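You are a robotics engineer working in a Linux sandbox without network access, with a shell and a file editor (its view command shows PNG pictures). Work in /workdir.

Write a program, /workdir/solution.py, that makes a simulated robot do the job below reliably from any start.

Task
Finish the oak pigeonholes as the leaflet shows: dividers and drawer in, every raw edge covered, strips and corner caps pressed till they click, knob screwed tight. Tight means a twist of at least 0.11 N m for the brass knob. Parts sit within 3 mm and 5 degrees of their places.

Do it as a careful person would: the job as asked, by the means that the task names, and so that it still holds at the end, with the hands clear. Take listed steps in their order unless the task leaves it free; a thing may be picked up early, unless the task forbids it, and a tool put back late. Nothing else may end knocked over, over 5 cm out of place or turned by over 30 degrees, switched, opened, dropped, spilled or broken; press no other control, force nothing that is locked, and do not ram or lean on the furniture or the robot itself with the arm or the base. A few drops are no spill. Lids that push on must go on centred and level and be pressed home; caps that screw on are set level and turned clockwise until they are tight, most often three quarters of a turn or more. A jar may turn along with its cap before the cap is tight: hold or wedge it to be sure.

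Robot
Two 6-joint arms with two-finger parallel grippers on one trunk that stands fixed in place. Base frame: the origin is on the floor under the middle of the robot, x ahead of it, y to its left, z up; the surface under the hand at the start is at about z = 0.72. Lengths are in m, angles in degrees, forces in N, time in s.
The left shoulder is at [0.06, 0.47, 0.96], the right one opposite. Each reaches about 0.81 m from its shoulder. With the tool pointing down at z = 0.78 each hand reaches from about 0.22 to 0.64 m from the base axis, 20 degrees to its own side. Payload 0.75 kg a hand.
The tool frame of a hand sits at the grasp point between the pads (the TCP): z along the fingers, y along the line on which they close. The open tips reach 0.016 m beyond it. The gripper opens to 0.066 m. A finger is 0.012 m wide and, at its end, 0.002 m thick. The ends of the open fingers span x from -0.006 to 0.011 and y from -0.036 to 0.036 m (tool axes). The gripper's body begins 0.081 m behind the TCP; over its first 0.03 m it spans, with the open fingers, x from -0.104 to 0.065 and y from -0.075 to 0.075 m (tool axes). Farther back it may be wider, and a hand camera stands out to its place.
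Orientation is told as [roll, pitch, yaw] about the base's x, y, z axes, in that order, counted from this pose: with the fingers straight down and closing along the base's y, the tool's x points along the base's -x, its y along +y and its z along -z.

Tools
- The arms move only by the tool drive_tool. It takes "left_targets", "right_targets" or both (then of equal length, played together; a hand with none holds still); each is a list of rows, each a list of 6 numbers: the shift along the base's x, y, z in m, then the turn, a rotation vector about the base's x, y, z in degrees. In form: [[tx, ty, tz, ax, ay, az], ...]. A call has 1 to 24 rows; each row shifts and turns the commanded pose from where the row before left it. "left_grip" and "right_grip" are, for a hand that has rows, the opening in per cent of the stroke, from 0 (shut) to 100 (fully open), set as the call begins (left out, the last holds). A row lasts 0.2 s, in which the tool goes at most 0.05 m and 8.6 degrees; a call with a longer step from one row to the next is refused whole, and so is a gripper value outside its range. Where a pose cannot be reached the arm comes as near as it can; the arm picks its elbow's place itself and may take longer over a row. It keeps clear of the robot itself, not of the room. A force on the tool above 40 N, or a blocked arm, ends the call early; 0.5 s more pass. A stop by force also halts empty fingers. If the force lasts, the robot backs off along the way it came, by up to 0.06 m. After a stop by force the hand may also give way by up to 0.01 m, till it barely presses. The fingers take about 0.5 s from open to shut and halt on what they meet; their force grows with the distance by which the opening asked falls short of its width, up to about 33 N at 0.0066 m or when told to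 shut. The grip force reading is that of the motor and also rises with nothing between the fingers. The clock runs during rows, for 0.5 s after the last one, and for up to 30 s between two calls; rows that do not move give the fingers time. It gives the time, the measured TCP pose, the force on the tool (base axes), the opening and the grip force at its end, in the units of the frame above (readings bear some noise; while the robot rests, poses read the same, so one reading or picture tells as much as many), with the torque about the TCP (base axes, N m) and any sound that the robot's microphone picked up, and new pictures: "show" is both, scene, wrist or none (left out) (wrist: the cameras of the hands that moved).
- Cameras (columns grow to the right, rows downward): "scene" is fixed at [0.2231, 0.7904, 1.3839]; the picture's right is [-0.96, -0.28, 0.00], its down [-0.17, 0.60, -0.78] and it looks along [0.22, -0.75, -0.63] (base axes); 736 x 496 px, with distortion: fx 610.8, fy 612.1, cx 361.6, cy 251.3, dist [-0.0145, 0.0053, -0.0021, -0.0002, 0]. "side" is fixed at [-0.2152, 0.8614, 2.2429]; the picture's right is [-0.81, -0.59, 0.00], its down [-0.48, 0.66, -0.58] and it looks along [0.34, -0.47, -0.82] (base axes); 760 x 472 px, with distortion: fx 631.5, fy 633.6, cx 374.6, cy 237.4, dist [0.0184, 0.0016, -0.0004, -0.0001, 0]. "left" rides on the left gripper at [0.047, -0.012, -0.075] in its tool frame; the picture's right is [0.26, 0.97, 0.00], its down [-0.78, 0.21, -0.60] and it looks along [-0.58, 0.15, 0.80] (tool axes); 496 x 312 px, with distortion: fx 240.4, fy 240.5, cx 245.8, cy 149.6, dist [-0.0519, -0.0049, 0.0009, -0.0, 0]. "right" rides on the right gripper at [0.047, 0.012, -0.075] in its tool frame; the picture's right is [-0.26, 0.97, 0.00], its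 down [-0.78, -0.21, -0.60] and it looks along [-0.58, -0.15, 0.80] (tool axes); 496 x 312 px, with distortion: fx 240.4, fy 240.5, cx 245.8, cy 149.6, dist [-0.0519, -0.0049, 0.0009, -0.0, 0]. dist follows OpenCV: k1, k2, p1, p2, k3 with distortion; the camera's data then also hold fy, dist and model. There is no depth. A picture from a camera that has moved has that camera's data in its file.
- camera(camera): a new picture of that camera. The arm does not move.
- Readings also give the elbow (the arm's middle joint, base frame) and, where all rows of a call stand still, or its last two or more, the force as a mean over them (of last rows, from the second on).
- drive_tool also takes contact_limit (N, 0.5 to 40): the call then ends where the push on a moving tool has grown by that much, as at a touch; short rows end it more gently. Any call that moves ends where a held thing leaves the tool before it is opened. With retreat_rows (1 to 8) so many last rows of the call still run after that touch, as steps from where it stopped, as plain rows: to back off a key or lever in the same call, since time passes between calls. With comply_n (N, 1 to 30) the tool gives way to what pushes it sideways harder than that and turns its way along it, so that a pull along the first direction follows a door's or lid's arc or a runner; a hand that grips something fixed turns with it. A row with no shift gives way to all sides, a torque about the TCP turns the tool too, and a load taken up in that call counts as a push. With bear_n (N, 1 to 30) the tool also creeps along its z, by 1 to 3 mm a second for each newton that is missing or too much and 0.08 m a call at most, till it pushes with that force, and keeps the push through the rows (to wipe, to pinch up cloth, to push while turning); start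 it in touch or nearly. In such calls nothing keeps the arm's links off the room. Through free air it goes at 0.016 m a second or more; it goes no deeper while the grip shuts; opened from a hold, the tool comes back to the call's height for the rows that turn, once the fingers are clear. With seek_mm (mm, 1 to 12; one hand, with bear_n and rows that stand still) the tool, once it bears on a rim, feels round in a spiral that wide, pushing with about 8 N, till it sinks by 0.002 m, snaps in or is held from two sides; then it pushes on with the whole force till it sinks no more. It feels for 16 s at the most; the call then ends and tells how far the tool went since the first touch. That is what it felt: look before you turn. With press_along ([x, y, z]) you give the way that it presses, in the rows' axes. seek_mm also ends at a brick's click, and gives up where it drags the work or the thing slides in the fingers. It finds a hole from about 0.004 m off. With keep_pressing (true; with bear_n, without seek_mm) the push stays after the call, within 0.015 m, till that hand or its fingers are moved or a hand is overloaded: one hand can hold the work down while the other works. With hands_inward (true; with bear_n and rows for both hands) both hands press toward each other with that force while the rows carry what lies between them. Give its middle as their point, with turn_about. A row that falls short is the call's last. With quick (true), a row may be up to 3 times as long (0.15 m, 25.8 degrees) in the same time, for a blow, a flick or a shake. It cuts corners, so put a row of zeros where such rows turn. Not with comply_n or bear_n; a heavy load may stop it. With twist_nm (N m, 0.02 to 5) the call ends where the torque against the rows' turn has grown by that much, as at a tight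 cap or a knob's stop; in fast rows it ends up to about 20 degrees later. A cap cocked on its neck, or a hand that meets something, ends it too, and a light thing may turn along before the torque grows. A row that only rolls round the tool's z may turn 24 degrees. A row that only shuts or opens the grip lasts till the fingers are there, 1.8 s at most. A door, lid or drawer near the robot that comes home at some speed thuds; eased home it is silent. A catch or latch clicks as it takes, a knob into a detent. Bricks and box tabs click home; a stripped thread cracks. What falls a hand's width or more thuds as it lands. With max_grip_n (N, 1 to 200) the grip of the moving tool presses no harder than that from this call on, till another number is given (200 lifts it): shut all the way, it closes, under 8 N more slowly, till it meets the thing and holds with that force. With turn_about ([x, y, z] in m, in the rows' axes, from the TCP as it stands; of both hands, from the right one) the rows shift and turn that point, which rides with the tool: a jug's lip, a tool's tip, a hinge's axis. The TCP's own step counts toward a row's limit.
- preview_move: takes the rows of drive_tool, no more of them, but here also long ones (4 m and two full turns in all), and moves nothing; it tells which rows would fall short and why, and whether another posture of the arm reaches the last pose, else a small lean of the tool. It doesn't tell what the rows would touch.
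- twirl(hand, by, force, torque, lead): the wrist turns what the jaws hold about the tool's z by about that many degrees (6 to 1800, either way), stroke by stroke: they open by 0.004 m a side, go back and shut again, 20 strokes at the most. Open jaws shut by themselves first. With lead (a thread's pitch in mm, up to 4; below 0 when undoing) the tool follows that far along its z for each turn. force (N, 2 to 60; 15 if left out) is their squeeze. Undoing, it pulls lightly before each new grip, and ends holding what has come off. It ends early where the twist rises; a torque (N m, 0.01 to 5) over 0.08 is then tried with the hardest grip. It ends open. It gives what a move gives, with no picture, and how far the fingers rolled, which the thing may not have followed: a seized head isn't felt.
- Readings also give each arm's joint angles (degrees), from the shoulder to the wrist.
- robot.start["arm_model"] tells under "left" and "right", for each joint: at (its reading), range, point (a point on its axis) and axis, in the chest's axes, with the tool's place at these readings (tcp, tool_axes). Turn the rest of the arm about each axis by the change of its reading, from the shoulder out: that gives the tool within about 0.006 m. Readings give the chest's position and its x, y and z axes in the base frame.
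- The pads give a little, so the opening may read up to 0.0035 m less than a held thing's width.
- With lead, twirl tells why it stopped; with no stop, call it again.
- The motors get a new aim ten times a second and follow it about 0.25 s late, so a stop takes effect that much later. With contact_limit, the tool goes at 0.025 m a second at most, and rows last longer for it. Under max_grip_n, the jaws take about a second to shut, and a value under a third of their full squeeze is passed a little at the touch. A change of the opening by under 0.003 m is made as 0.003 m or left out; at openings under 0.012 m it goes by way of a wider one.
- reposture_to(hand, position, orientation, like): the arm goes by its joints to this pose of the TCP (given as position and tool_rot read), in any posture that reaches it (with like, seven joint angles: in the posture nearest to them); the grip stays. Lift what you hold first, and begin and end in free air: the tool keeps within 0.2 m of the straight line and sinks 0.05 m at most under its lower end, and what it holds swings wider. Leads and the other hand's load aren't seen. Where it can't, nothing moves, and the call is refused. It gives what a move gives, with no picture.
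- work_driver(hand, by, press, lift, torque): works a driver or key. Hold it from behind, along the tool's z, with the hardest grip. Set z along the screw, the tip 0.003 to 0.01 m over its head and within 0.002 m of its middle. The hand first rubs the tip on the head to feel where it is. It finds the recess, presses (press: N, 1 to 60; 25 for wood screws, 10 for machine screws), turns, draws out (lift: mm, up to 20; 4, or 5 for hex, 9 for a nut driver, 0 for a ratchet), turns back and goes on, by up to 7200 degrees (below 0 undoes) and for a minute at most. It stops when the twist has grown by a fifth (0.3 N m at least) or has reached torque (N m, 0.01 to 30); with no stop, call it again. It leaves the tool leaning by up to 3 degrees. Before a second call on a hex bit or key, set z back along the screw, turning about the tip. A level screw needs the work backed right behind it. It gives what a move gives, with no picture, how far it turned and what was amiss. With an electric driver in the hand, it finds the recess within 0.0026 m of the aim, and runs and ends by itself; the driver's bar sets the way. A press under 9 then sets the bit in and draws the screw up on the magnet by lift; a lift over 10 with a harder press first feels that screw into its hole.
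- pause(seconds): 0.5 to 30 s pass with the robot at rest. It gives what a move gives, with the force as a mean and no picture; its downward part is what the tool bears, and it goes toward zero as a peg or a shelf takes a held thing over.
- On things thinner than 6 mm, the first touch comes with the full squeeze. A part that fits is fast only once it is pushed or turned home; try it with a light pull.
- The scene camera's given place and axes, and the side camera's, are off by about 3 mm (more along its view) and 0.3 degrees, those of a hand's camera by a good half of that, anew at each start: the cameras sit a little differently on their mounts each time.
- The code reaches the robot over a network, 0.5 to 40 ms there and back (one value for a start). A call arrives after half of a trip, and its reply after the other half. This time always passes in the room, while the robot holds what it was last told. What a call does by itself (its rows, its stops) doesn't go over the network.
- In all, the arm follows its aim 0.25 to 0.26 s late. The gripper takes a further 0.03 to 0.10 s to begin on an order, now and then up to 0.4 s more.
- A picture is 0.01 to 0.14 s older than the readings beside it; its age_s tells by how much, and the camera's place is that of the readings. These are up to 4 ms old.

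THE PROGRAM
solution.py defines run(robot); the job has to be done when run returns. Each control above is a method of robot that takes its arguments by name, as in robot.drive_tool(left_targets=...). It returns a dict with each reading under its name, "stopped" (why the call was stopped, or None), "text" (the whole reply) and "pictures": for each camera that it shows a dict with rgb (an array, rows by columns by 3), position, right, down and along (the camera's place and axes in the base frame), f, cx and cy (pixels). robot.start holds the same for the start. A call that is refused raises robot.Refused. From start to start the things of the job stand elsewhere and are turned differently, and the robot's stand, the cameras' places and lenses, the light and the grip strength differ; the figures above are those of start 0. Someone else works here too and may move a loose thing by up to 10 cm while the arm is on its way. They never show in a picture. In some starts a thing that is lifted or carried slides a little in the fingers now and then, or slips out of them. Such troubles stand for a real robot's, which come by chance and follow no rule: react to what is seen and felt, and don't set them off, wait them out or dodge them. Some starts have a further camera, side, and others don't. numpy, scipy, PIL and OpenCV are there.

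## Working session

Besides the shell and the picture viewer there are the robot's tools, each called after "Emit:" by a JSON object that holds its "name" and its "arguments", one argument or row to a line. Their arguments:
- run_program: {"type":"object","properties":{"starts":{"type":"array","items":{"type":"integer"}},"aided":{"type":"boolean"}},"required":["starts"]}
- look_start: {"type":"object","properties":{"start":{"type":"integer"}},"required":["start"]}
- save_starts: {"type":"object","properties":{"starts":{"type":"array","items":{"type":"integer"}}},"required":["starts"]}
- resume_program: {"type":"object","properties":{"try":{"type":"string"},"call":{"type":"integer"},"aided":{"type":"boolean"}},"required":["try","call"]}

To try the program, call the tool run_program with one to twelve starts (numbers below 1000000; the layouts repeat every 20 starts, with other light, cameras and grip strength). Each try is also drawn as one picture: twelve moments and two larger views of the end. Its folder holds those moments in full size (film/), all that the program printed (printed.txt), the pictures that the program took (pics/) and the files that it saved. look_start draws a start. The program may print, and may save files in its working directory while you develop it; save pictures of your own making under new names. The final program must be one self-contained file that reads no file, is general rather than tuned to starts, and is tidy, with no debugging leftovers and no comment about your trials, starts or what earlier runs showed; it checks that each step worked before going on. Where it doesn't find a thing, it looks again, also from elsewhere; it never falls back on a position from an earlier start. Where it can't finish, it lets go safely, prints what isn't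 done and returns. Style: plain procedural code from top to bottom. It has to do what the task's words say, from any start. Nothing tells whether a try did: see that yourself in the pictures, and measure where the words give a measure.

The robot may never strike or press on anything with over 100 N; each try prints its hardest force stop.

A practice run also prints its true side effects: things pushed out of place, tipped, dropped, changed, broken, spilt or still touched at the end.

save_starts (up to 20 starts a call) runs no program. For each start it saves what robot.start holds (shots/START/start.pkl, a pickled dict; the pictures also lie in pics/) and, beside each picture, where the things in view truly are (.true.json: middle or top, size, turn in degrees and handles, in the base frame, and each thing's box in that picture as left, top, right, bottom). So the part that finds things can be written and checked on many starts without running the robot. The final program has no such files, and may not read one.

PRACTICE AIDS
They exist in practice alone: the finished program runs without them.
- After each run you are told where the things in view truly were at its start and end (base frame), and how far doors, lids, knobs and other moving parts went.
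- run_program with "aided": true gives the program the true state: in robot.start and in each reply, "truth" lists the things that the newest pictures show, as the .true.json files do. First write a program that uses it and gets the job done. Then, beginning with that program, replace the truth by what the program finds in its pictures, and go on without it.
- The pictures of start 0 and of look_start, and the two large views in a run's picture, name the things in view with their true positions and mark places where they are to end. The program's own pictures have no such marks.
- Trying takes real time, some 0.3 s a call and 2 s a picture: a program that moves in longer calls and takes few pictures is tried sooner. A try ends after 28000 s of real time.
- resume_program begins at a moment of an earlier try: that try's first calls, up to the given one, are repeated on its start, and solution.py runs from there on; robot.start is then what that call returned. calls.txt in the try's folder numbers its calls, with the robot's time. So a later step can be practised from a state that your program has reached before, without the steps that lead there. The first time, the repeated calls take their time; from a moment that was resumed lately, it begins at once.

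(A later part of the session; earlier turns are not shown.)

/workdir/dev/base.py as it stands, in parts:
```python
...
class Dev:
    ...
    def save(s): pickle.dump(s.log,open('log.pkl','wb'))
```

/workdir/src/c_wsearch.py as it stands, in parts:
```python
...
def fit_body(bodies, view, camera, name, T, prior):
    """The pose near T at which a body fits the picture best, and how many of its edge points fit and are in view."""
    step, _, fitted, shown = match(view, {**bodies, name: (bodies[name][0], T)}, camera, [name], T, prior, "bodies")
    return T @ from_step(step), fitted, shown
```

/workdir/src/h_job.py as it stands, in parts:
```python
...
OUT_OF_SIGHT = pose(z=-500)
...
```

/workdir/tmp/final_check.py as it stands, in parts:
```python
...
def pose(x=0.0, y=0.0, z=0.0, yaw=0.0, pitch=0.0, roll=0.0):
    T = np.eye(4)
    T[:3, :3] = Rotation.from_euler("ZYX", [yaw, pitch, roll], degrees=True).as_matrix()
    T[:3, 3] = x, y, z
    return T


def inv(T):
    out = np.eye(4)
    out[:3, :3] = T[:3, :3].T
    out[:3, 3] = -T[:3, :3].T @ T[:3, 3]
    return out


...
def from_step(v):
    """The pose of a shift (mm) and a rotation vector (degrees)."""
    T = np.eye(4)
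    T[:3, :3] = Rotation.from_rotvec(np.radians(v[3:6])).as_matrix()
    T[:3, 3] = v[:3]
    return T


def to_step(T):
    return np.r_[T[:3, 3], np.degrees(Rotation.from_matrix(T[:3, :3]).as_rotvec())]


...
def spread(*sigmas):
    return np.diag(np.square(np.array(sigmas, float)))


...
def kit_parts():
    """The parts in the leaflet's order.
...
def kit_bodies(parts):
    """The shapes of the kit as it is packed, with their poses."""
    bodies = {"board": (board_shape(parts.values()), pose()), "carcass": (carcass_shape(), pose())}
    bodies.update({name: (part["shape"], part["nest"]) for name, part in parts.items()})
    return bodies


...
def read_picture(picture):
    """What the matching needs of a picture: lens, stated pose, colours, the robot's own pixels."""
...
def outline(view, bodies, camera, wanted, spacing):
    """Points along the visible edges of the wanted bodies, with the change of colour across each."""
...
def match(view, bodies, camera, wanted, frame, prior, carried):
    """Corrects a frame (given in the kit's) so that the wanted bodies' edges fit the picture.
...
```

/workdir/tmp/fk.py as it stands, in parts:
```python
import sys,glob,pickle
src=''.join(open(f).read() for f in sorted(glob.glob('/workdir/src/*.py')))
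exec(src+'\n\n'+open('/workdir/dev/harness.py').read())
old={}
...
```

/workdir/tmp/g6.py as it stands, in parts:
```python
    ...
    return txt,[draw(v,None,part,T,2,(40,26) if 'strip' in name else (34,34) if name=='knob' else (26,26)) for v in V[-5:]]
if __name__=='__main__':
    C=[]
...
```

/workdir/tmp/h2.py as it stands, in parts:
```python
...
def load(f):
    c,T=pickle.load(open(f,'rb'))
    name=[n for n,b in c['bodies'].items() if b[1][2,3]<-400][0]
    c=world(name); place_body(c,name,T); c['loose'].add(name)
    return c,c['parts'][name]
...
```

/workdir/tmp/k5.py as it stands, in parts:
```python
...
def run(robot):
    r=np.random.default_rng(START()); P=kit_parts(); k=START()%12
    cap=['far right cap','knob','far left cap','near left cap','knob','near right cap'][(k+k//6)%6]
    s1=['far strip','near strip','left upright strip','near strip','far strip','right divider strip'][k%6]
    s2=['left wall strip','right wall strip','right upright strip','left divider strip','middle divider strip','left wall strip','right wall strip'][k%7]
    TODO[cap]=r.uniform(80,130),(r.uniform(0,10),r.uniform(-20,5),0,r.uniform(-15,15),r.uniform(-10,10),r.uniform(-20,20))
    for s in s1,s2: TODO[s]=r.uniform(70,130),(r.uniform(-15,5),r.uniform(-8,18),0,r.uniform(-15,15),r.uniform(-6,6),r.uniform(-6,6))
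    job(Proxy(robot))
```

View /workdir/runs/048_start132/film.png

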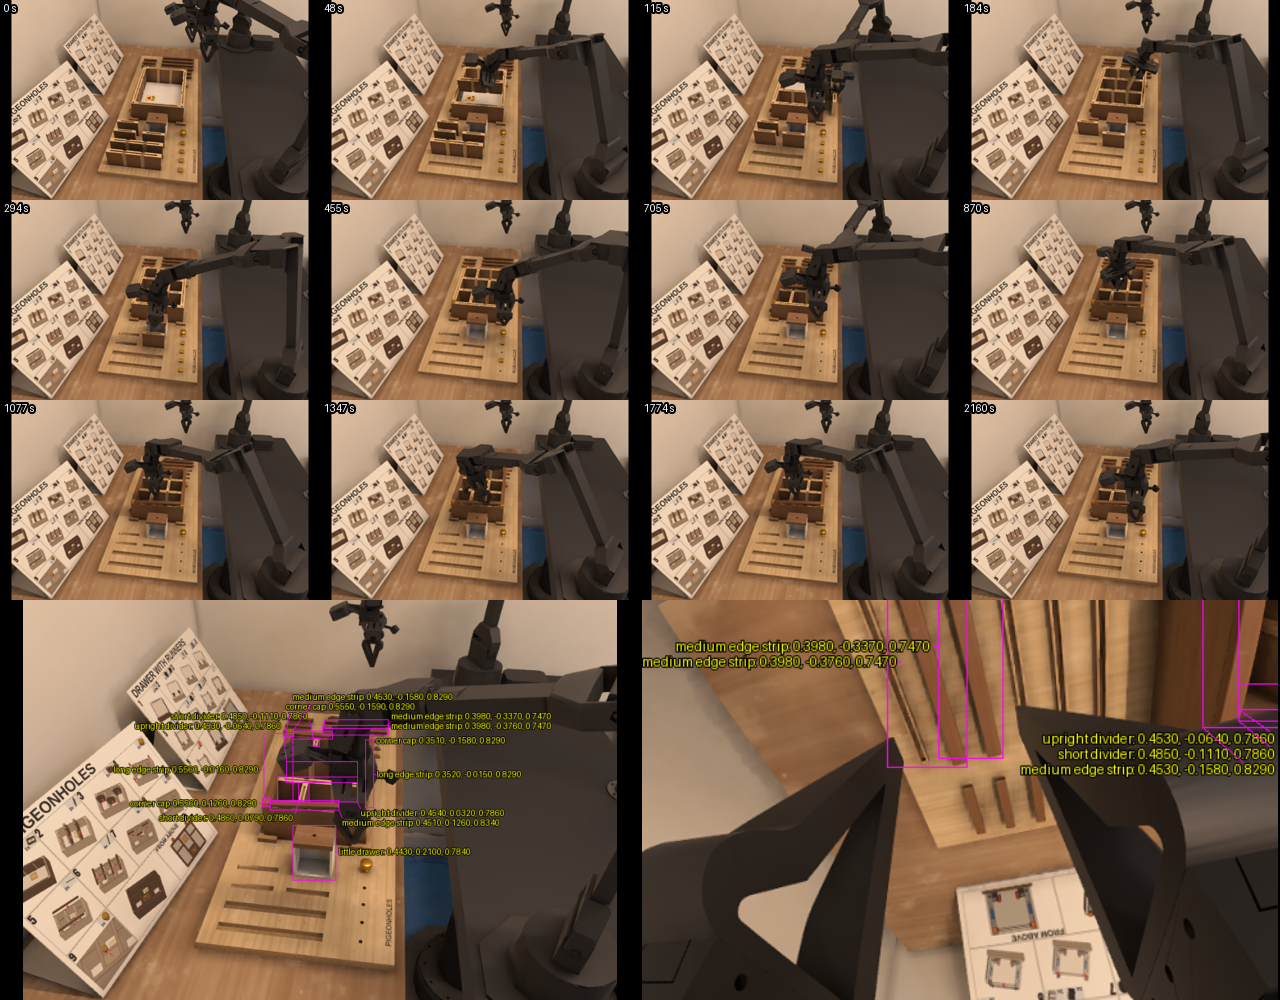

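```bash
cd /workdir; ls runs/048_start132; wc -l runs/048_start132/calls.txt; sed -n 1,3p runs/048_start132/calls.txt | cut -c1-300; ls runs/048_start132/pics | tail -5; ls runs/048_start132/pics | wc -l; ls dev tmp | tr '\n' ' '
```

```text
calls.txt
film
film.png
pics
printed.txt
solution.py
880 runs/048_start132/calls.txt
1 5.1 s drive_tool
2 7.5 s drive_tool
3 9.4 s drive_tool
942_left.png
944_left.json
944_left.png
946_left.json
946_left.png
550
dev: __pycache__ ba.py base.py common.py final.py harness.py kitp.py lg.sh lib0.py mk.py mont.py rd.py undef.py view.py  tmp: a.py a.txt b.py b.txt ba.pkl bench.py c.py c1.py c2.py c3.py cache_035_start50_151.pkl cache_035_start50_190.pkl cache_035_start50_38.pkl cache_035_start50_78.pkl cache_035_start51_107.pkl cache_035_start51_181.pkl cache_035_start51_262.pkl cache_035_start51_38.pkl cache_035_start51_68.pkl cache_035_start52_153.pkl cache_035_start52_188.pkl cache_035_start52_227.pkl cache_035_start52_38.pkl cache_035_start52_77.pkl cache_035_start53_113.pkl cache_035_start53_150.pkl cache_035_start53_38.pkl cache_035_start53_78.pkl cache_036_start50_64.pkl cache_036_start50_90.pkl cache_037_start53_64.pkl cache_038_start54_135.pkl cache_038_start54_166.pkl cache_038_start54_41.pkl cache_038_start54_71.pkl cache_038_start55_110.pkl cache_038_start55_153.pkl cache_038_start55_41.pkl cache_038_start55_76.pkl cache_038_start56_138.pkl cache_038_start56_41.pkl cache_038_start56_61.pkl cache_038_start57_116.pkl cache_038_start57_42.pkl cache_038_start58_42.pkl cache_038_start58_98.pkl cache_038_start59_108.pkl cache_038_start59_177.pkl cache_038_start59_202.pkl cache_038_start59_232.pkl cache_038_start59_38.pkl cache_038_start60_112.pkl cache_038_start60_182.pkl cache_038_start60_208.pkl cache_038_start60_40.pkl cache_038_start61_104.pkl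 cache_038_start61_41.pkl cache_038_start62_147.pkl cache_038_start62_42.pkl cache_038_start62_72.pkl cache_038_start63_127.pkl cache_038_start63_38.pkl cache_038_start64_42.pkl cache_038_start65_127.pkl cache_038_start65_156.pkl cache_038_start65_183.pkl cache_038_start65_211.pkl cache_038_start65_249.pkl cache_038_start65_43.pkl cache_038_start65_71.pkl cache_038_start65_99.pkl cache_041_start78_510.pkl cache_041_start79_387.pkl cache_041_start79_416.pkl cache_041_start79_752.pkl cache_041_start80_634.pkl cache_041_start83_519.pkl cache_041_start83_650.pkl cache_041_start83_881.pkl cache_041_start86_347.pkl cams.pkl d.py d1.py d2.py d3.py d4.py d5.py d6.py e.py e1.py e2.py e3.py e4.py e5.py e6.py e7.py e8.py empty.py f.py f1.py f2.py final.py final_before.py final_check.py fit_035_start50_151.pkl fit_035_start50_190.pkl fit_035_start50_38.pkl fit_035_start50_78.pkl fit_035_start51_107.pkl fit_035_start51_181.pkl fit_035_start51_262.pkl fit_035_start51_38.pkl fit_035_start51_68.pkl fit_035_start52_153.pkl fit_035_start52_188.pkl fit_035_start52_227.pkl fit_035_start52_38.pkl fit_035_start52_77.pkl fit_035_start53_113.pkl fit_035_start53_150.pkl fit_035_start53_38.pkl fit_035_start53_78.pkl fit_036_start50_64.pkl fit_036_start50_90.pkl fit_037_start53_64.pkl fit_038_start54_135.pkl fit_038_start54_166.pkl fit_038_start54_41.pkl fit_038_start54_71.pkl fit_038_start55_110.pkl fit_038_start55_153.pkl fit_038_start55_41.pkl fit_038_start55_76.pkl fit_038_start56_138.pkl fit_038_start56_41.pkl fit_038_start56_61.pkl fit_038_start57_116.pkl fit_038_start57_42.pkl fit_038_start58_42.pkl fit_038_start58_98.pkl fit_038_start59_108.pkl fit_038_start59_177.pkl fit_038_start59_202.pkl fit_038_start59_232.pkl fit_038_start59_38.pkl fit_038_start60_112.pkl fit_038_start60_182.pkl fit_038_start60_208.pkl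 fit_038_start60_40.pkl fit_038_start61_104.pkl fit_038_start61_41.pkl fit_038_start62_147.pkl fit_038_start62_42.pkl fit_038_start62_72.pkl fit_038_start63_127.pkl fit_038_start63_38.pkl fit_038_start64_42.pkl fit_038_start65_127.pkl fit_038_start65_156.pkl fit_038_start65_183.pkl fit_038_start65_211.pkl fit_038_start65_249.pkl fit_038_start65_43.pkl fit_038_start65_71.pkl fit_038_start65_99.pkl fit_041_start78_510.pkl fit_041_start79_387.pkl fit_041_start79_416.pkl fit_041_start79_752.pkl fit_041_start80_634.pkl fit_041_start83_519.pkl fit_041_start83_650.pkl fit_041_start83_881.pkl fit_041_start86_347.pkl fk.py fr.pkl g.py g1.py g2.py g3.py g4.py g5.py g6.py h.py h1.py h2.py h3.py ho1.py i.py j1.py j2.py j3.py k1.py k2.py k3.py k4.py k5.py k6.py k7.py l1.png l2.png lib.py m.png m0.png m1.png m1.py m12.png m16.png m2.png m2.py m3.png m3.py m4.png m8.png o1.py o2.py o3.py o4.py o5.py o6.py p.py pv.py pv2.py pv3.py q.py r.png r1.py r2.py r3.py reach.py refit.py s1.py s2.py sheet.py show.py t1.py v.py z.png 
```

```bash
cd /workdir; python3 - <<'EOF'
import glob,json,numpy as np
for f in sorted(glob.glob('runs/048_start132/pics/*.json')):
    n=int(f.split('/')[-1].split('_')[0])
    if 480<n<760:
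        j=json.load(open(f)); print(f.split('/')[-1][:-5],np.round(j['position'],3),end=' | ')
EOF
echo; awk '$1>=440 && $1<=640 {printf "%s:%s ", $1,$2}' runs/048_start132/calls.txt
```

```text
482_left [0.383 0.025 0.944] | 484_left [0.385 0.024 0.925] | 486_left [0.385 0.023 0.902] | 492_left [0.388 0.149 0.952] | 494_left [0.378 0.145 0.932] | 510_left [0.377 0.142 0.932] | 527_left [0.378 0.142 0.931] | 544_left [0.378 0.143 0.932] | 564_left [0.409 0.156 0.944] | 573_left [0.344 0.214 1.056] | 575_left [0.497 0.263 1.054] | 577_left [0.339 0.05  1.051] | 579_left [0.361 0.204 0.936] | 581_left [0.494 0.251 0.934] | 583_left [0.566 0.156 0.953] | 586_left [0.361 0.058 0.937] | 589_left [0.471 0.026 0.956] | 591_left [0.337 0.014 0.943] | 593_left [0.289 0.218 0.942] | 595_left [0.492 0.193 0.943] | 599_left [0.418 0.118 0.968] | 601_left [0.417 0.119 0.948] | 603_left [0.344 0.214 1.057] | 605_left [0.498 0.263 1.056] | 607_left [0.338 0.05  1.05 ] | 609_left [0.354 0.207 0.94 ] | 611_left [0.486 0.252 0.937] | 613_left [0.56  0.157 0.96 ] | 616_left [0.355 0.06  0.941] | 619_left [0.463 0.028 0.961] | 621_left [0.329 0.014 0.944] | 623_left [0.282 0.218 0.941] | 625_left [0.486 0.191 0.944] | 628_left [0.418 0.117 0.969] | 631_left [0.417 0.117 0.949] | 633_left [0.344 0.215 1.054] | 635_left [0.497 0.264 1.055] | 637_left [0.338 0.05  1.05 ] | 639_left [0.354 0.208 0.939] | 641_left [0.487 0.252 0.938] | 643_left [0.559 0.158 0.96 ] | 646_left [0.355 0.061 0.941] | 648_left [0.463 0.027 0.962] | 650_left [0.328 0.016 0.945] | 653_left [0.283 0.218 0.943] | 655_left [0.486 0.19  0.944] | 658_left [0.419 0.118 0.97 ] | 660_left [0.417 0.118 0.95 ] | 662_left [0.342 0.216 1.056] | 665_left [0.498 0.263 1.055] | 667_left [0.338 0.05  1.05 ] | 669_left [0.354 0.205 0.94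 ] | 671_left [0.486 0.253 0.938] | 673_left [0.559 0.156 0.96 ] | 676_left [0.355 0.062 0.939] | 678_left [0.464 0.028 0.962] | 680_left [0.329 0.015 0.944] | 682_left [0.282 0.218 0.942] | 684_left [0.486 0.19  0.943] | 688_left [0.417 0.117 0.969] | 690_left [0.417 0.117 0.949] | 692_left [0.344 0.214 1.056] | 694_left [0.498 0.264 1.055] | 696_left [0.338 0.049 1.05 ] | 698_left [0.355 0.207 0.938] | 700_left [0.488 0.251 0.939] | 702_left [0.561 0.157 0.96 ] | 705_left [0.357 0.06  0.941] | 707_left [0.465 0.026 0.963] | 709_left [0.332 0.015 0.945] | 711_left [0.284 0.218 0.942] | 713_left [0.488 0.192 0.943] | 717_left [0.417 0.118 0.969] | 719_left [0.418 0.118 0.949] | 721_left [0.344 0.215 1.056] | 723_left [0.497 0.263 1.056] | 725_left [0.336 0.05  1.05 ] | 727_left [0.354 0.206 0.94 ] | 729_left [0.486 0.252 0.938] | 731_left [0.56  0.157 0.96 ] | 735_left [0.355 0.061 0.939] | 737_left [0.464 0.027 0.964] | 739_left [0.329 0.014 0.945] | 741_left [0.283 0.217 0.943] | 743_left [0.486 0.19  0.944] | 746_left [0.418 0.12  0.968] | 748_left [0.417 0.118 0.95 ] | 750_left [0.343 0.215 1.055] | 752_left [0.498 0.262 1.056] | 754_left [0.338 0.051 1.05 ] | 757_left [0.354 0.207 0.94 ] | 759_left [0.487 0.252 0.937] | 
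440:743.9 441:744.6 442:746.3 443:747.1 444:749.1 445:751.7 446:753.0 447:757.2 448:758.4 449:760.4 450:761.7 451:762.9 452:764.5 453:766.0 454:767.6 455:769.1 456:770.7 457:772.7 458:774.0 459:774.8 460:776.7 461:779.3 462:780.6 463:784.8 464:786.0 465:788.1 466:789.5 467:790.7 468:792.2 469:793.8 470:795.4 471:796.9 472:798.5 473:800.5 474:801.8 475:802.6 476:804.4 477:806.9 478:808.3 479:812.5 480:813.6 481:815.6 482:817.0 483:818.3 484:819.9 485:821.5 486:823.0 487:824.6 488:826.1 489:828.1 490:829.5 491:830.2 492:832.1 493:834.4 494:835.8 495:840.0 496:841.1 497:843.3 498:844.7 499:845.8 500:847.4 501:848.9 502:850.5 503:851.6 504:852.6 505:853.6 506:854.5 507:855.5 508:856.4 509:857.8 510:860.4 511:861.1 512:863.5 513:864.9 514:865.9 515:866.8 516:868.6 517:870.0 518:872.0 519:872.7 520:877.4 521:878.2 522:884.8 523:885.5 524:890.2 525:890.9 526:895.6 527:896.4 528:901.3 529:902.1 530:909.1 531:912.0 532:912.8 533:917.0 534:917.7 535:921.0 536:921.8 537:927.3 538:928.0 539:934.4 540:935.2 541:970.5 542:971.5 543:972.2 544:974.3 545:975.1 546:978.3 547:979.0 548:983.4 549:984.2 550:990.5 551:991.2 552:995.8 553:996.6 554:1001.1 555:1001.9 556:1006.7 557:1007.4 558:1014.1 559:1017.1 560:1017.9 561:1022.0 562:1022.8 563:1026.0 564:1026.8 565:1032.0 566:1032.8 567:1038.8 568:1039.5 569:1074.9 570:1075.8 571:1076.6 572:1078.9 573:1079.7 574:1083.0 575:1083.8 576:1088.4 577:1089.2 578:1095.7 579:1096.5 580:1101.5 581:1102.3 582:1107.1 583:1107.9 584:1113.0 585:1113.7 586:1120.9 587:1123.8 588:1124.6 589:1128.9 590:1129.6 591:1133.1 592:1133.9 593:1139.3 594:1140.0 595:1146.2 596:1147.0 597:1182.4 598:1183.3 599:1184.1 600:1186.2 601:1186.9 602:1190.2 603:1190.9 604:1195.4 605:1196.1 606:1202.6 607:1203.4 608:1207.8 609:1208.6 610:1213.0 611:1213.7 612:1218.4 613:1219.2 614:1225.8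 615:1228.8 616:1229.5 617:1233.6 618:1234.3 619:1237.4 620:1238.2 621:1243.4 622:1244.1 623:1250.0 624:1250.7 625:1279.0 626:1279.9 627:1280.7 628:1282.7 629:1283.4 630:1286.5 631:1287.3 632:1291.8 633:1292.5 634:1299.0 635:1299.8 636:1304.2 637:1305.0 638:1309.3 639:1310.0 640:1314.6 
```

```bash
cd /workdir; cat > tmp/sheet2.py <<'EOF'
import sys,glob
from PIL import Image,ImageDraw
d=sys.argv[1]; ns=[int(a) for a in sys.argv[2:]]
ims=[]
for n in ns:
    for f in sorted(glob.glob(f'/workdir/runs/{d}/pics/{n:03d}_*.png')):
        im=Image.open(f).convert('RGB').resize((496,312)); ImageDraw.Draw(im).text((4,4),f.split('/')[-1],fill=(255,0,0)); ims.append(im)
W=3; H=(len(ims)+W-1)//W
S=Image.new('RGB',(496*W,312*H))
for i,im in enumerate(ims): S.paste(im,(496*(i%W),312*(i//W)))
S.save('/workdir/pics/sheet.png')
EOF
python3 tmp/sheet2.py 048_start132 486 492 494 510 527 544 564 579 581 583 586 589 593 599 601
```

```text
(no output)
```

View /workdir/pics/sheet.png

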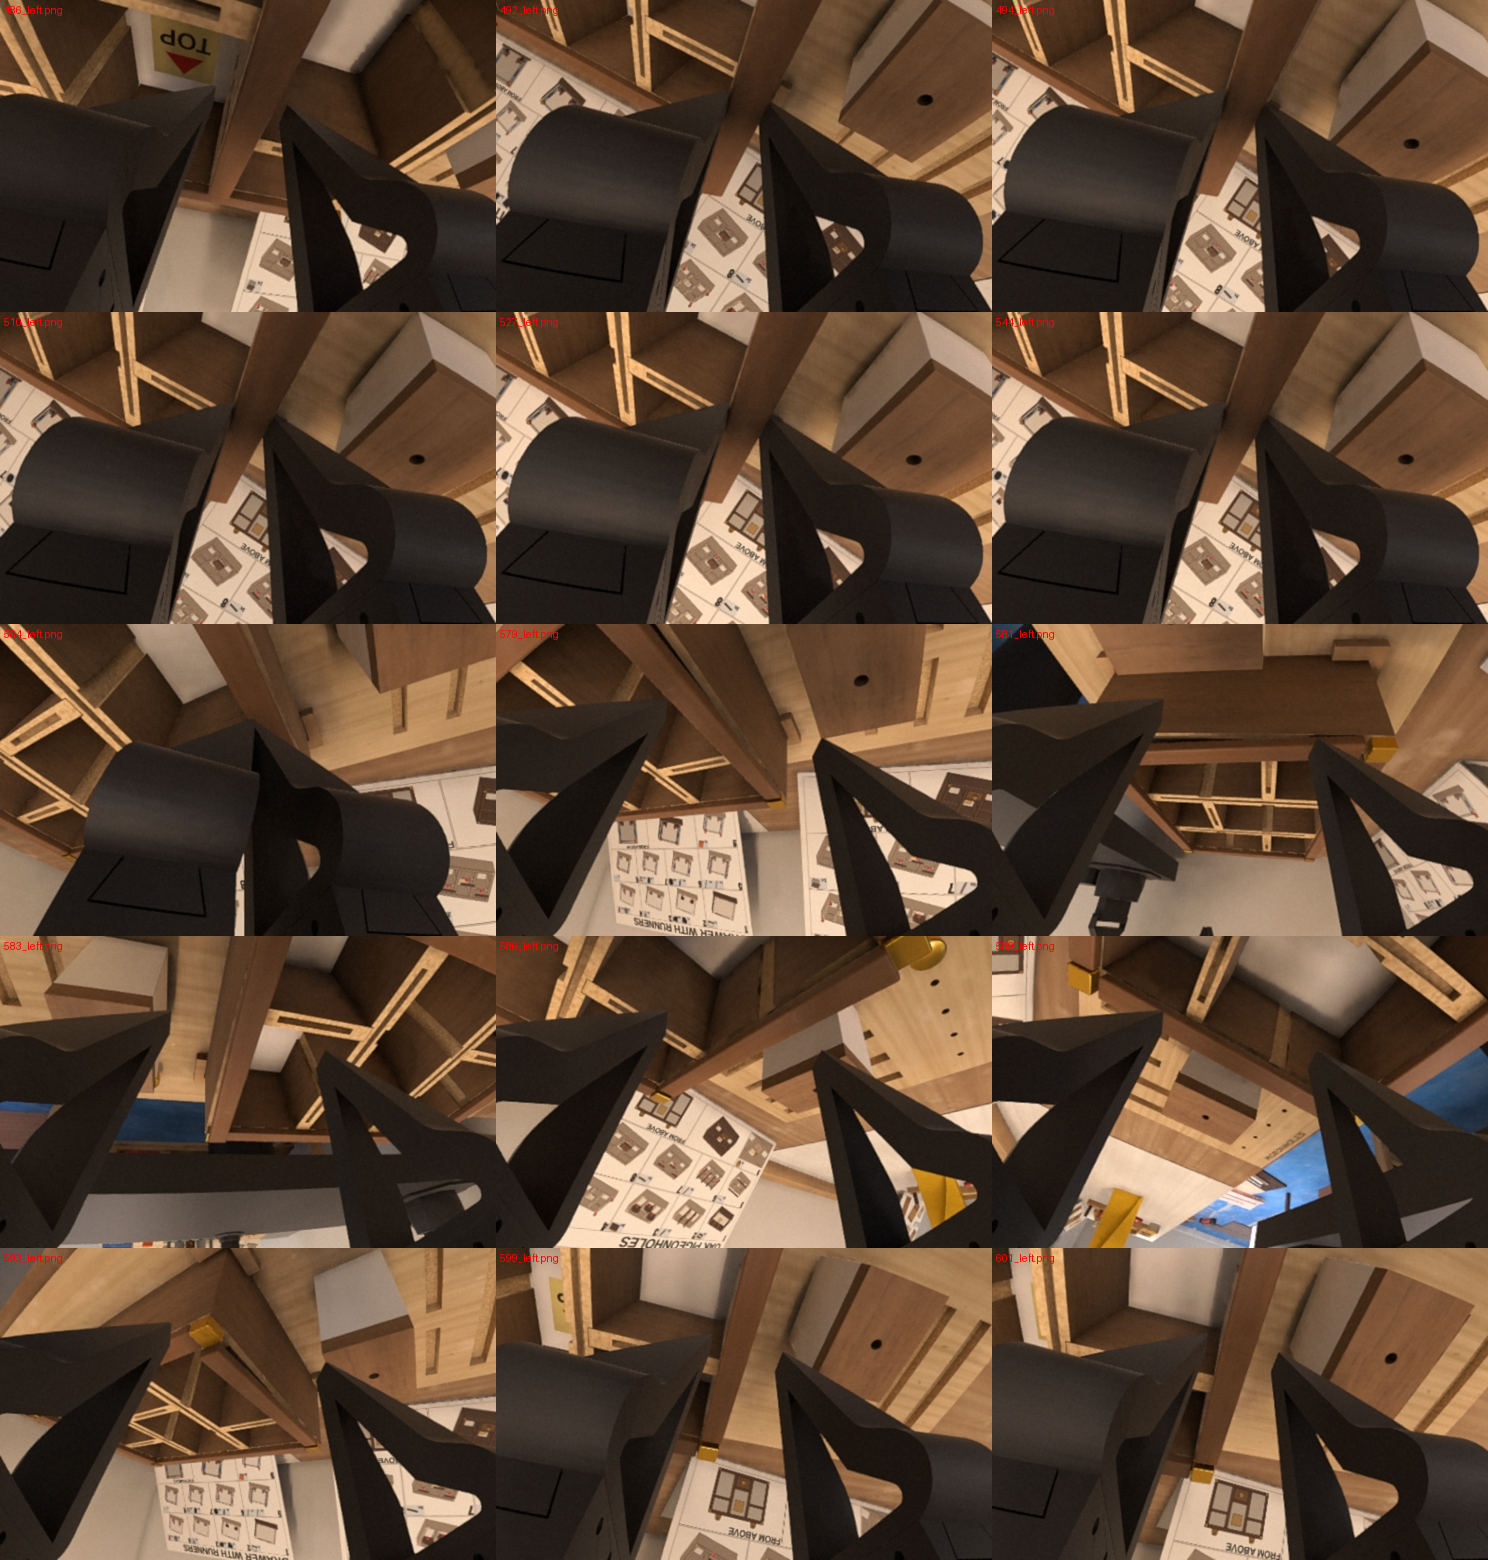

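```bash
cd /workdir; cat > tmp/an132.py <<'EOF'
import sys,glob,json,pickle
from PIL import Image
src=''.join(open(f).read() for f in sorted(glob.glob('/workdir/src/*.py')))
exec(src+'\n\n'+open('/workdir/dev/harness.py').read())
parts=kit_parts(); B=kit_bodies(parts)
names=list(parts)
for n in names[:names.index('left wall strip')]: B[n]=(B[n][0],parts[n]['home'])
S='left wall strip'; shape=parts[S]['shape']; B[S]=(shape,OUT_OF_SIGHT)
kit=pose(453.7,-16,738,-0.2)
def load(n,run='048_start132'):
    f=glob.glob(f'/workdir/runs/{run}/pics/{n:03d}_*.json')[0]; j=json.load(open(f)); j['rgb']=np.array(Image.open(f[:-4]+'png').convert('RGB'))
    return read_picture(j)
def cam_of(view,corr):
    cam=inv(kit)@view['stated']@corr
    for prior in (spread(8,8,8,2.5,2.5,2.5),spread(2,2,2,.5,.5,.5)):
        step,_,f,s=match(view,B,cam,[k for k in B if k!=S],cam@pose(z=90),prior,'camera')
        cam=cam@pose(z=90)@from_step(step)@pose(z=-90)
    return cam,f,s
if __name__=='__main__':
    corr=pose(); out={}
    for n in [573,579,581,583,586,589,593,595,599,601,564,544,527,510,494,492,486,484,482]:
        v=load(n); best=max((cam_of(v,c) for c in (corr,pose())),key=lambda r:r[1]); cam,f,s=best
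        if f>0.6*s: corr=inv(inv(kit)@v['stated'])@cam
        print(n,f,s,cam[:3,3],to_step(inv(inv(kit)@v['stated'])@cam),flush=True); out[n]=cam
    pickle.dump(out,open('tmp/cam132.pkl','wb'))
EOF
OMP_NUM_THREADS=1 python3 tmp/an132.py
```

```text
573 573 887 [-116.59  223.24  316.81] [-8.38 -2.33 -0.89 -2.28  0.24 -5.78]
579 513 887 [-98.63 214.58 199.68] [-6.98  0.57 -2.32 -2.45  1.98 -6.46]
581 553 913 [ 32.48 268.58 197.59] [-6.96  0.34 -0.48 -3.16  5.35 -2.79]
583 761 1267 [107.6  176.53 216.39] [-5.02  3.55  1.72  0.25  5.79 -0.85]
586 422 824 [-95.83  68.07 200.08] [-2.29 -1.8  -5.89  3.44  1.65 -5.18]
589 468 843 [ 15.38  42.36 220.87] [ 0.84  2.83 -0.75  3.44  4.35 -2.28]
593 633 1000 [-171.9   226.89  205.55] [-8.46  0.92 -2.   -2.41  2.19 -6.59]
595 580 888 [ 32.09 211.53 204.57] [-5.11  0.85  2.82 -1.52  5.86 -0.96]
599 416 702 [-38.29 128.23 231.05] [-5.43 -1.73 -2.58  0.62 -0.15 -6.06]
601 356 711 [-38.67 129.04 210.49] [-5.57 -1.09 -2.17  0.71 -0.07 -6.23]
564 577 846 [-50.78 166.3  205.69] [-7.81 -1.02 -1.49 -2.16  1.14 -6.38]
544 537 824 [-76.49 154.31 199.33] [-5.93  2.4  -3.38 -0.37  1.32 -7.09]
527 517 829 [-76.49 153.35 199.21] [-6.11  2.34 -3.46 -0.41  1.33 -7.11]
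510 526 838 [-77.32 153.05 200.11] [-6.08  2.41 -3.28 -0.41  1.32 -7.11]
494 534 826 [-76.28 155.61 199.76] [-6.69  2.28 -3.26 -0.66  1.46 -7.11]
492 509 757 [-64.16 160.36 221.25] [-6.83  4.45 -2.74 -0.01  1.57 -7.23]
486 608 1152 [-72.38  32.97 166.08] [-5.47 -0.87 -4.87  1.74  0.83 -6.59]
484 702 1106 [-72.22  32.91 188.77] [-5.77 -0.68 -4.74  1.72  0.77 -6.47]
482 751 1107 [-73.78  34.27 207.42] [-5.77 -0.85 -4.73  1.67  0.67 -6.35]
```

```bash
cd /workdir; cat > tmp/an132b.py <<'EOF'
exec(open('/workdir/tmp/an132.py').read().split("if __name__")[0])
cams=pickle.load(open('tmp/cam132.pkl','rb'))
home=parts[S]['home']; ims=[]
def show(v,cam,T,n):
    im=cv2.resize(v['rgb'].astype(np.uint8),None,fx=2,fy=2,interpolation=cv2.INTER_CUBIC)
    e=outline(v,{**B,S:(shape,T)},cam,[S],2.0)
    for p in e['pixel']: cv2.circle(im,(int(2*p[0]+0.5),int(2*p[1]+.5)),1,(0,255,0),-1)
    e=outline(v,{**B,S:(shape,T)},cam,['carcass','far left cap','near left cap'],3.0)
    for p in e['pixel']: cv2.circle(im,(int(2*p[0]+0.5),int(2*p[1]+.5)),1,(0,200,255),-1)
    cv2.putText(im,str(n),(5,20),0,.7,(255,0,0),2); ims.append(im)
for n,T0 in [(482,parts['left upright strip']['home']),(484,parts['left upright strip']['home']),(486,parts['left upright strip']['home']),
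             *[(k,home@pose(-7,0,30,0,2.75,20)) for k in (494,510,527,544)],(599,home@pose(-3,0,5,0,3)),(601,home@pose(-3,0,5,0,3))]:
    v=load(n); best=None
    for st in (pose(),pose(0,3,0),pose(0,-3,0),pose(0,0,0,0,0,-40)):
        T,f,s=fit_body(B,v,cams[n],S,T0@st,spread(4,3,3,4,1,1))
        T,f,s=fit_body(B,v,cams[n],S,T,spread(2,1,1,2,.5,.5))
        if best is None or f>best[1]: best=T,f,s
    T,f,s=best
    print(n,f,s,to_step(T),'in cam',to_step(inv(cams[n])@T)); show(v,cams[n],T,n)
Image.fromarray(np.vstack([np.hstack(ims[i:i+2]) for i in (1,3,5)])).save('pics/sheet.png')
EOF
OMP_NUM_THREADS=1 python3 tmp/an132b.py
```

```text
482 54 55 [  0.02  50.55  98.76 -39.16  -0.22   0.31] in cam [   6.51  -46.78  123.64 -101.18  -92.54  -94.04]
484 49 49 [  0.05  50.67  99.34 -38.67  -0.21   0.36] in cam [   7.35  -32.2   111.55 -100.42  -92.49  -93.27]
486 73 78 [  0.05  50.6  100.61 -37.77  -0.22   0.32] in cam [  4.93 -12.34  98.32 -99.83 -93.12 -92.31]
494 75 93 [ -4.7  142.47 126.31  21.25   2.9   -0.4 ] in cam [  -1.32  -17.14  101.96  -52.17 -109.74  -10.71]
510 48 62 [-10.49 144.27 125.75 -21.53   3.41   0.13] in cam [   2.63  -17.83   98.73  -78.44 -107.03  -55.23]
527 71 89 [-10.21 142.08 127.65  19.11   4.12  -1.07] in cam [  -0.4   -17.86   96.54  -52.04 -110.33  -13.98]
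544 78 98 [ -9.5  143.55 128.    20.39   3.9   -0.93] in cam [  -0.9   -16.84   96.99  -51.56 -110.72  -12.57]
599 79 102 [ -3.31 144.13 102.86 -39.88   2.89   1.48] in cam [  3.82 -39.1  127.93 108.09 110.91  87.44]
601 98 116 [ -3.82 144.25 102.75 -39.5    3.09   1.59] in cam [  4.41 -27.86 110.72 109.   111.35  86.93]
```

View /workdir/pics/sheet.png

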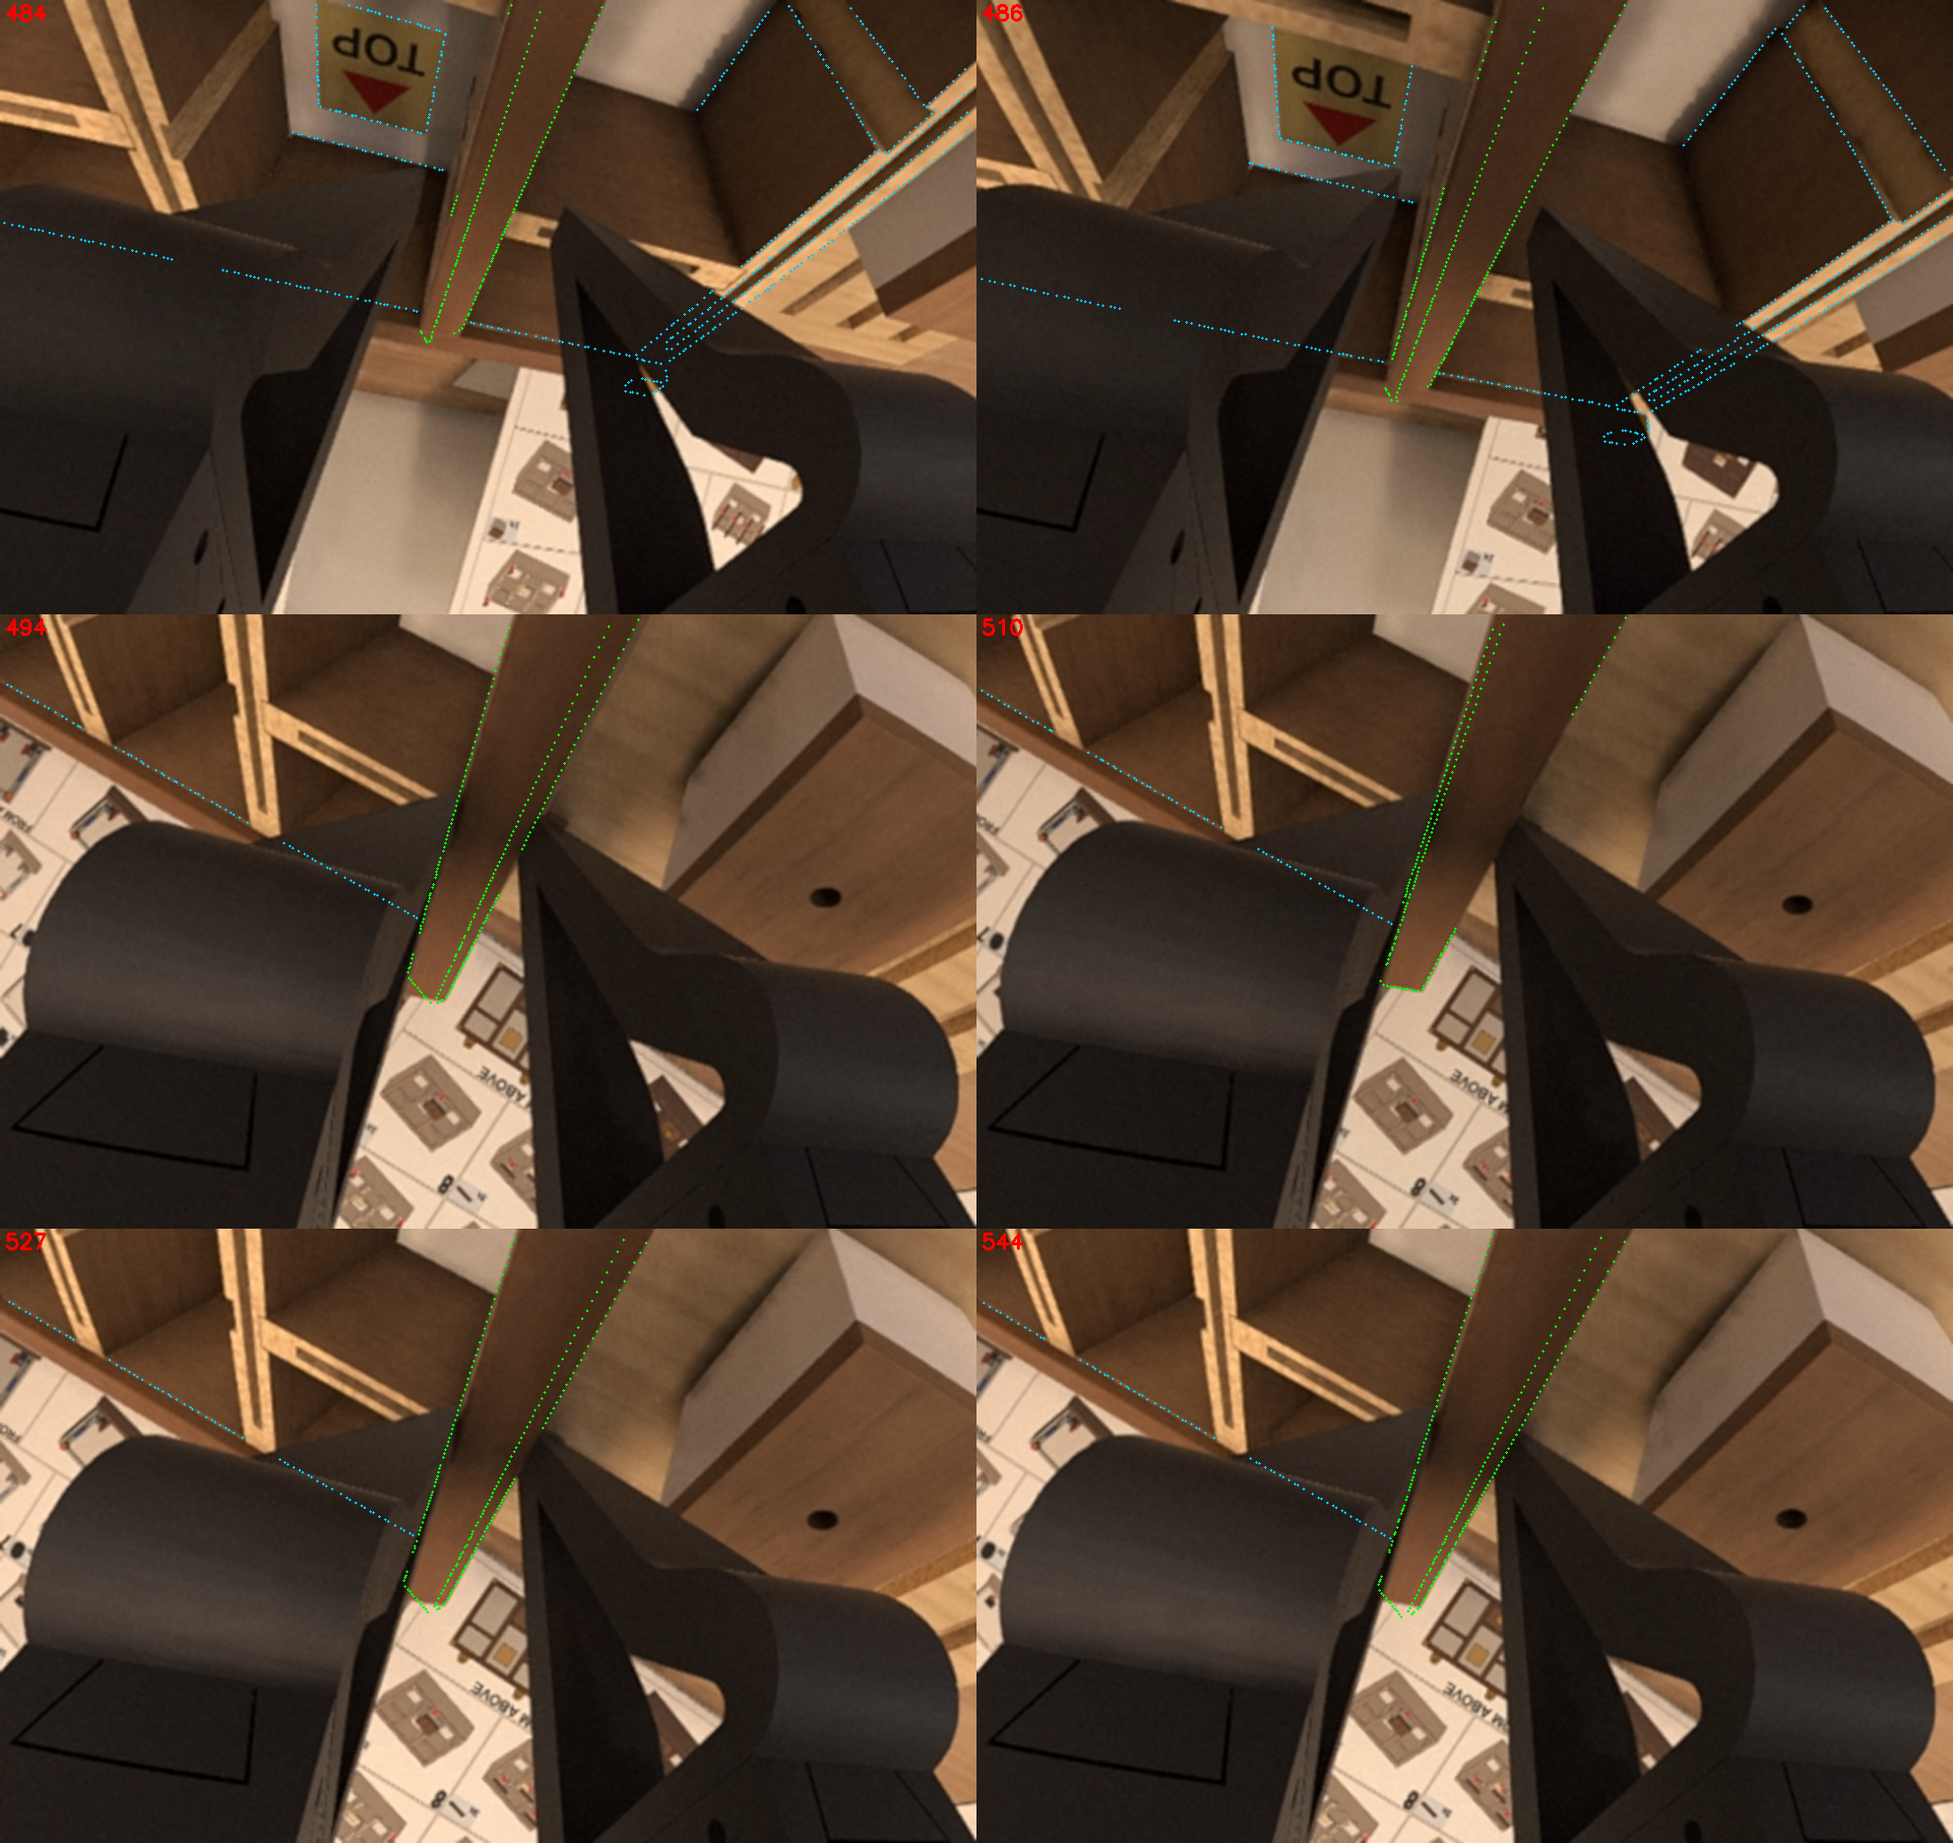

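```bash
cd /workdir; cat > tmp/an132c.py <<'EOF'
exec(open('/workdir/tmp/an132.py').read().split("if __name__")[0])
cams=pickle.load(open('tmp/cam132.pkl','rb'))
home=parts[S]['home']; ims=[]
def show(v,cam,T,n):
    im=cv2.resize(v['rgb'].astype(np.uint8),None,fx=3,fy=3,interpolation=cv2.INTER_CUBIC)
    e=outline(v,{**B,S:(shape,T)},cam,[S],3.0)
    for p in e['pixel']: cv2.circle(im,(int(3*p[0]+1),int(3*p[1]+1)),1,(0,255,0),-1)
    im=im[:700,500:1000].copy(); cv2.putText(im,str(n),(5,20),0,.7,(255,0,0),2); ims.append(im)
g0=inv(cams[486])@parts['left upright strip']['home']@pose(z=0.6)
print('at grip',to_step(g0))
for n in (492,494,510,527,544):
    v=load(n); res=[]
    for dx,dp in product((-4,-2,0,2,4),(-1,0,1)):
        T=cams[n]@g0@pose(dx,0,0,0,dp)
        T,f,s=fit_body(B,v,cams[n],S,T,spread(1.5,1.5,1.5,1,.7,.7))
        T,f,s=fit_body(B,v,cams[n],S,T,spread(1.5,1,1,1,.5,.5))
        res.append((f,s,T))
    res.sort(key=lambda r:-r[0])
    for f,s,T in res[:4]: print(n,f,s,to_step(T),'vs grip',to_step(inv(g0)@inv(cams[n])@T))
    show(v,cams[n],res[0][2],n)
Image.fromarray(np.hstack(ims[1:])).save('pics/sheet.png')
EOF
OMP_NUM_THREADS=1 python3 tmp/an132c.py
for r in 102 103 104 105 106 107 108 109 110 111 112 113; do echo -n "$r: "; grep -E "rocked|pressed|press " runs/043_start$r/log.txt | grep -E "rocked" | awk '{print $3,$4}' | uniq -c | awk '{printf "%s%s=%s ",$2,$3,$1}'; echo; done
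```

```text
at grip [   2.15  -14.69   98.91  -78.75 -107.14  -52.06]
492 68 69 [  2.05 149.12 147.34 -19.58   0.82  -0.35] vs grip [-2.66 -0.67 -2.66  0.41 -1.8  -0.9 ]
492 66 68 [  2.37 149.12 147.54 -19.44   1.02  -0.36] vs grip [-2.35 -0.74 -2.47  0.55 -1.6  -0.86]
492 65 65 [  3.48 149.11 147.22 -19.7    1.15  -0.32] vs grip [-1.23 -0.66 -2.71  0.3  -1.48 -0.81]
492 65 66 [  3.92 149.11 147.33 -19.51   1.34  -0.31] vs grip [-0.79 -0.71 -2.59  0.48 -1.29 -0.76]
494 41 52 [ -9.75 145.59 127.28 -19.61   0.87   0.03] vs grip [-2.99 -0.68 -1.61  0.28 -1.24 -0.99]
494 39 45 [ -9.22 145.74 127.85 -19.57   1.38  -0.02] vs grip [-2.48 -0.75 -1.01  0.33 -0.73 -0.95]
494 39 45 [ -5.51 145.75 127.74 -19.6    2.38   0.06] vs grip [ 1.23 -0.77 -0.97  0.3   0.24 -0.7 ]
494 38 59 [ -8.14 145.56 126.95 -19.67   1.14   0.12] vs grip [-1.36 -0.64 -1.87  0.22 -0.99 -0.86]
510 44 53 [-12.69 144.2  126.46 -19.45   3.22   0.09] vs grip [-4.15 -0.46 -1.99  0.02  0.62 -1.18]
510 43 51 [-12.01 144.19 126.53 -19.33   3.46   0.11] vs grip [-3.47 -0.51 -1.89  0.15  0.85 -1.11]
510 43 52 [-11.1  144.18 126.23 -19.59   3.51   0.13] vs grip [-2.54 -0.45 -2.14 -0.12  0.9  -1.1 ]
510 43 52 [-10.34 144.18 126.25 -19.44   3.77   0.17] vs grip [-1.79 -0.48 -2.09  0.04  1.14 -1.01]
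527 67 79 [-11.98 144.76 125.8  -19.91   2.72   0.13] vs grip [-4.57 -0.3  -1.96 -0.14  0.43 -1.55]
527 66 75 [ -4.3  144.7  124.89 -19.87   4.51   0.41] vs grip [ 3.15 -0.33 -2.54 -0.09  2.14 -0.98]
527 65 75 [-10.61 144.74 125.9  -19.66   3.19   0.19] vs grip [-3.21 -0.4  -1.82  0.12  0.88 -1.41]
527 65 77 [-10.55 144.75 125.68 -20.01   3.05   0.18] vs grip [-3.13 -0.32 -2.03 -0.24  0.75 -1.45]
544 67 78 [-12.28 146.32 125.88 -19.72   2.99   0.34] vs grip [-4.51 -0.27 -1.6  -0.1   0.45 -1.61]
544 67 75 [ -4.53 146.29 124.88 -19.69   4.76   0.61] vs grip [ 3.27 -0.3  -2.22 -0.05  2.13 -1.04]
544 66 77 [-11.62 146.31 125.93 -19.6    3.22   0.36] vs grip [-3.85 -0.32 -1.53  0.02  0.67 -1.55]
544 65 75 [-10.93 146.31 125.98 -19.49   3.46   0.39] vs grip [-3.17 -0.37 -1.45  0.14  0.89 -1.47]
102: farstrip=1 nearstrip=1 rightwall=1 leftwall=2 rightupright=1 leftupright=1 rightdivider=1 leftdivider=2 middledivider=1 
103: farstrip=1 nearstrip=1 rightwall=1 leftwall=2 rightupright=1 leftupright=1 rightdivider=1 leftdivider=2 middledivider=1 
104: farstrip=1 nearstrip=1 rightwall=1 leftwall=29 rightupright=1 leftupright=1 rightdivider=1 leftdivider=2 middledivider=1 
105: farstrip=1 nearstrip=1 rightwall=1 leftwall=2 rightupright=1 leftupright=1 rightdivider=1 leftdivider=2 middledivider=1 
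106: farstrip=1 nearstrip=1 rightwall=1 leftwall=2 rightupright=1 leftupright=1 rightdivider=1 leftdivider=2 middledivider=1 
107: farstrip=1 nearstrip=1 rightwall=1 leftwall=2 rightupright=1 leftupright=1 rightdivider=1 leftdivider=2 middledivider=1 
108: farstrip=1 nearstrip=1 rightwall=1 leftwall=2 rightupright=1 leftupright=1 rightdivider=1 leftdivider=2 middledivider=1 
109: farstrip=1 nearstrip=1 rightwall=1 leftwall=2 rightupright=1 leftupright=1 rightdivider=1 leftdivider=2 middledivider=1 
110: farstrip=1 nearstrip=1 rightwall=1 leftwall=2 rightupright=1 leftupright=1 rightdivider=1 leftdivider=2 middledivider=1 
111: farstrip=1 nearstrip=1 rightwall=1 leftwall=2 rightupright=1 leftupright=1 rightdivider=1 leftdivider=2 middledivider=1 
112: farstrip=1 nearstrip=1 rightwall=1 leftwall=2 rightupright=4 leftupright=1 rightdivider=1 leftdivider=2 middledivider=1 
113: farstrip=1 nearstrip=1 rightwall=1 leftwall=2 rightupright=1 leftupright=1 rightdivider=1 leftdivider=2 middledivider=1 
```

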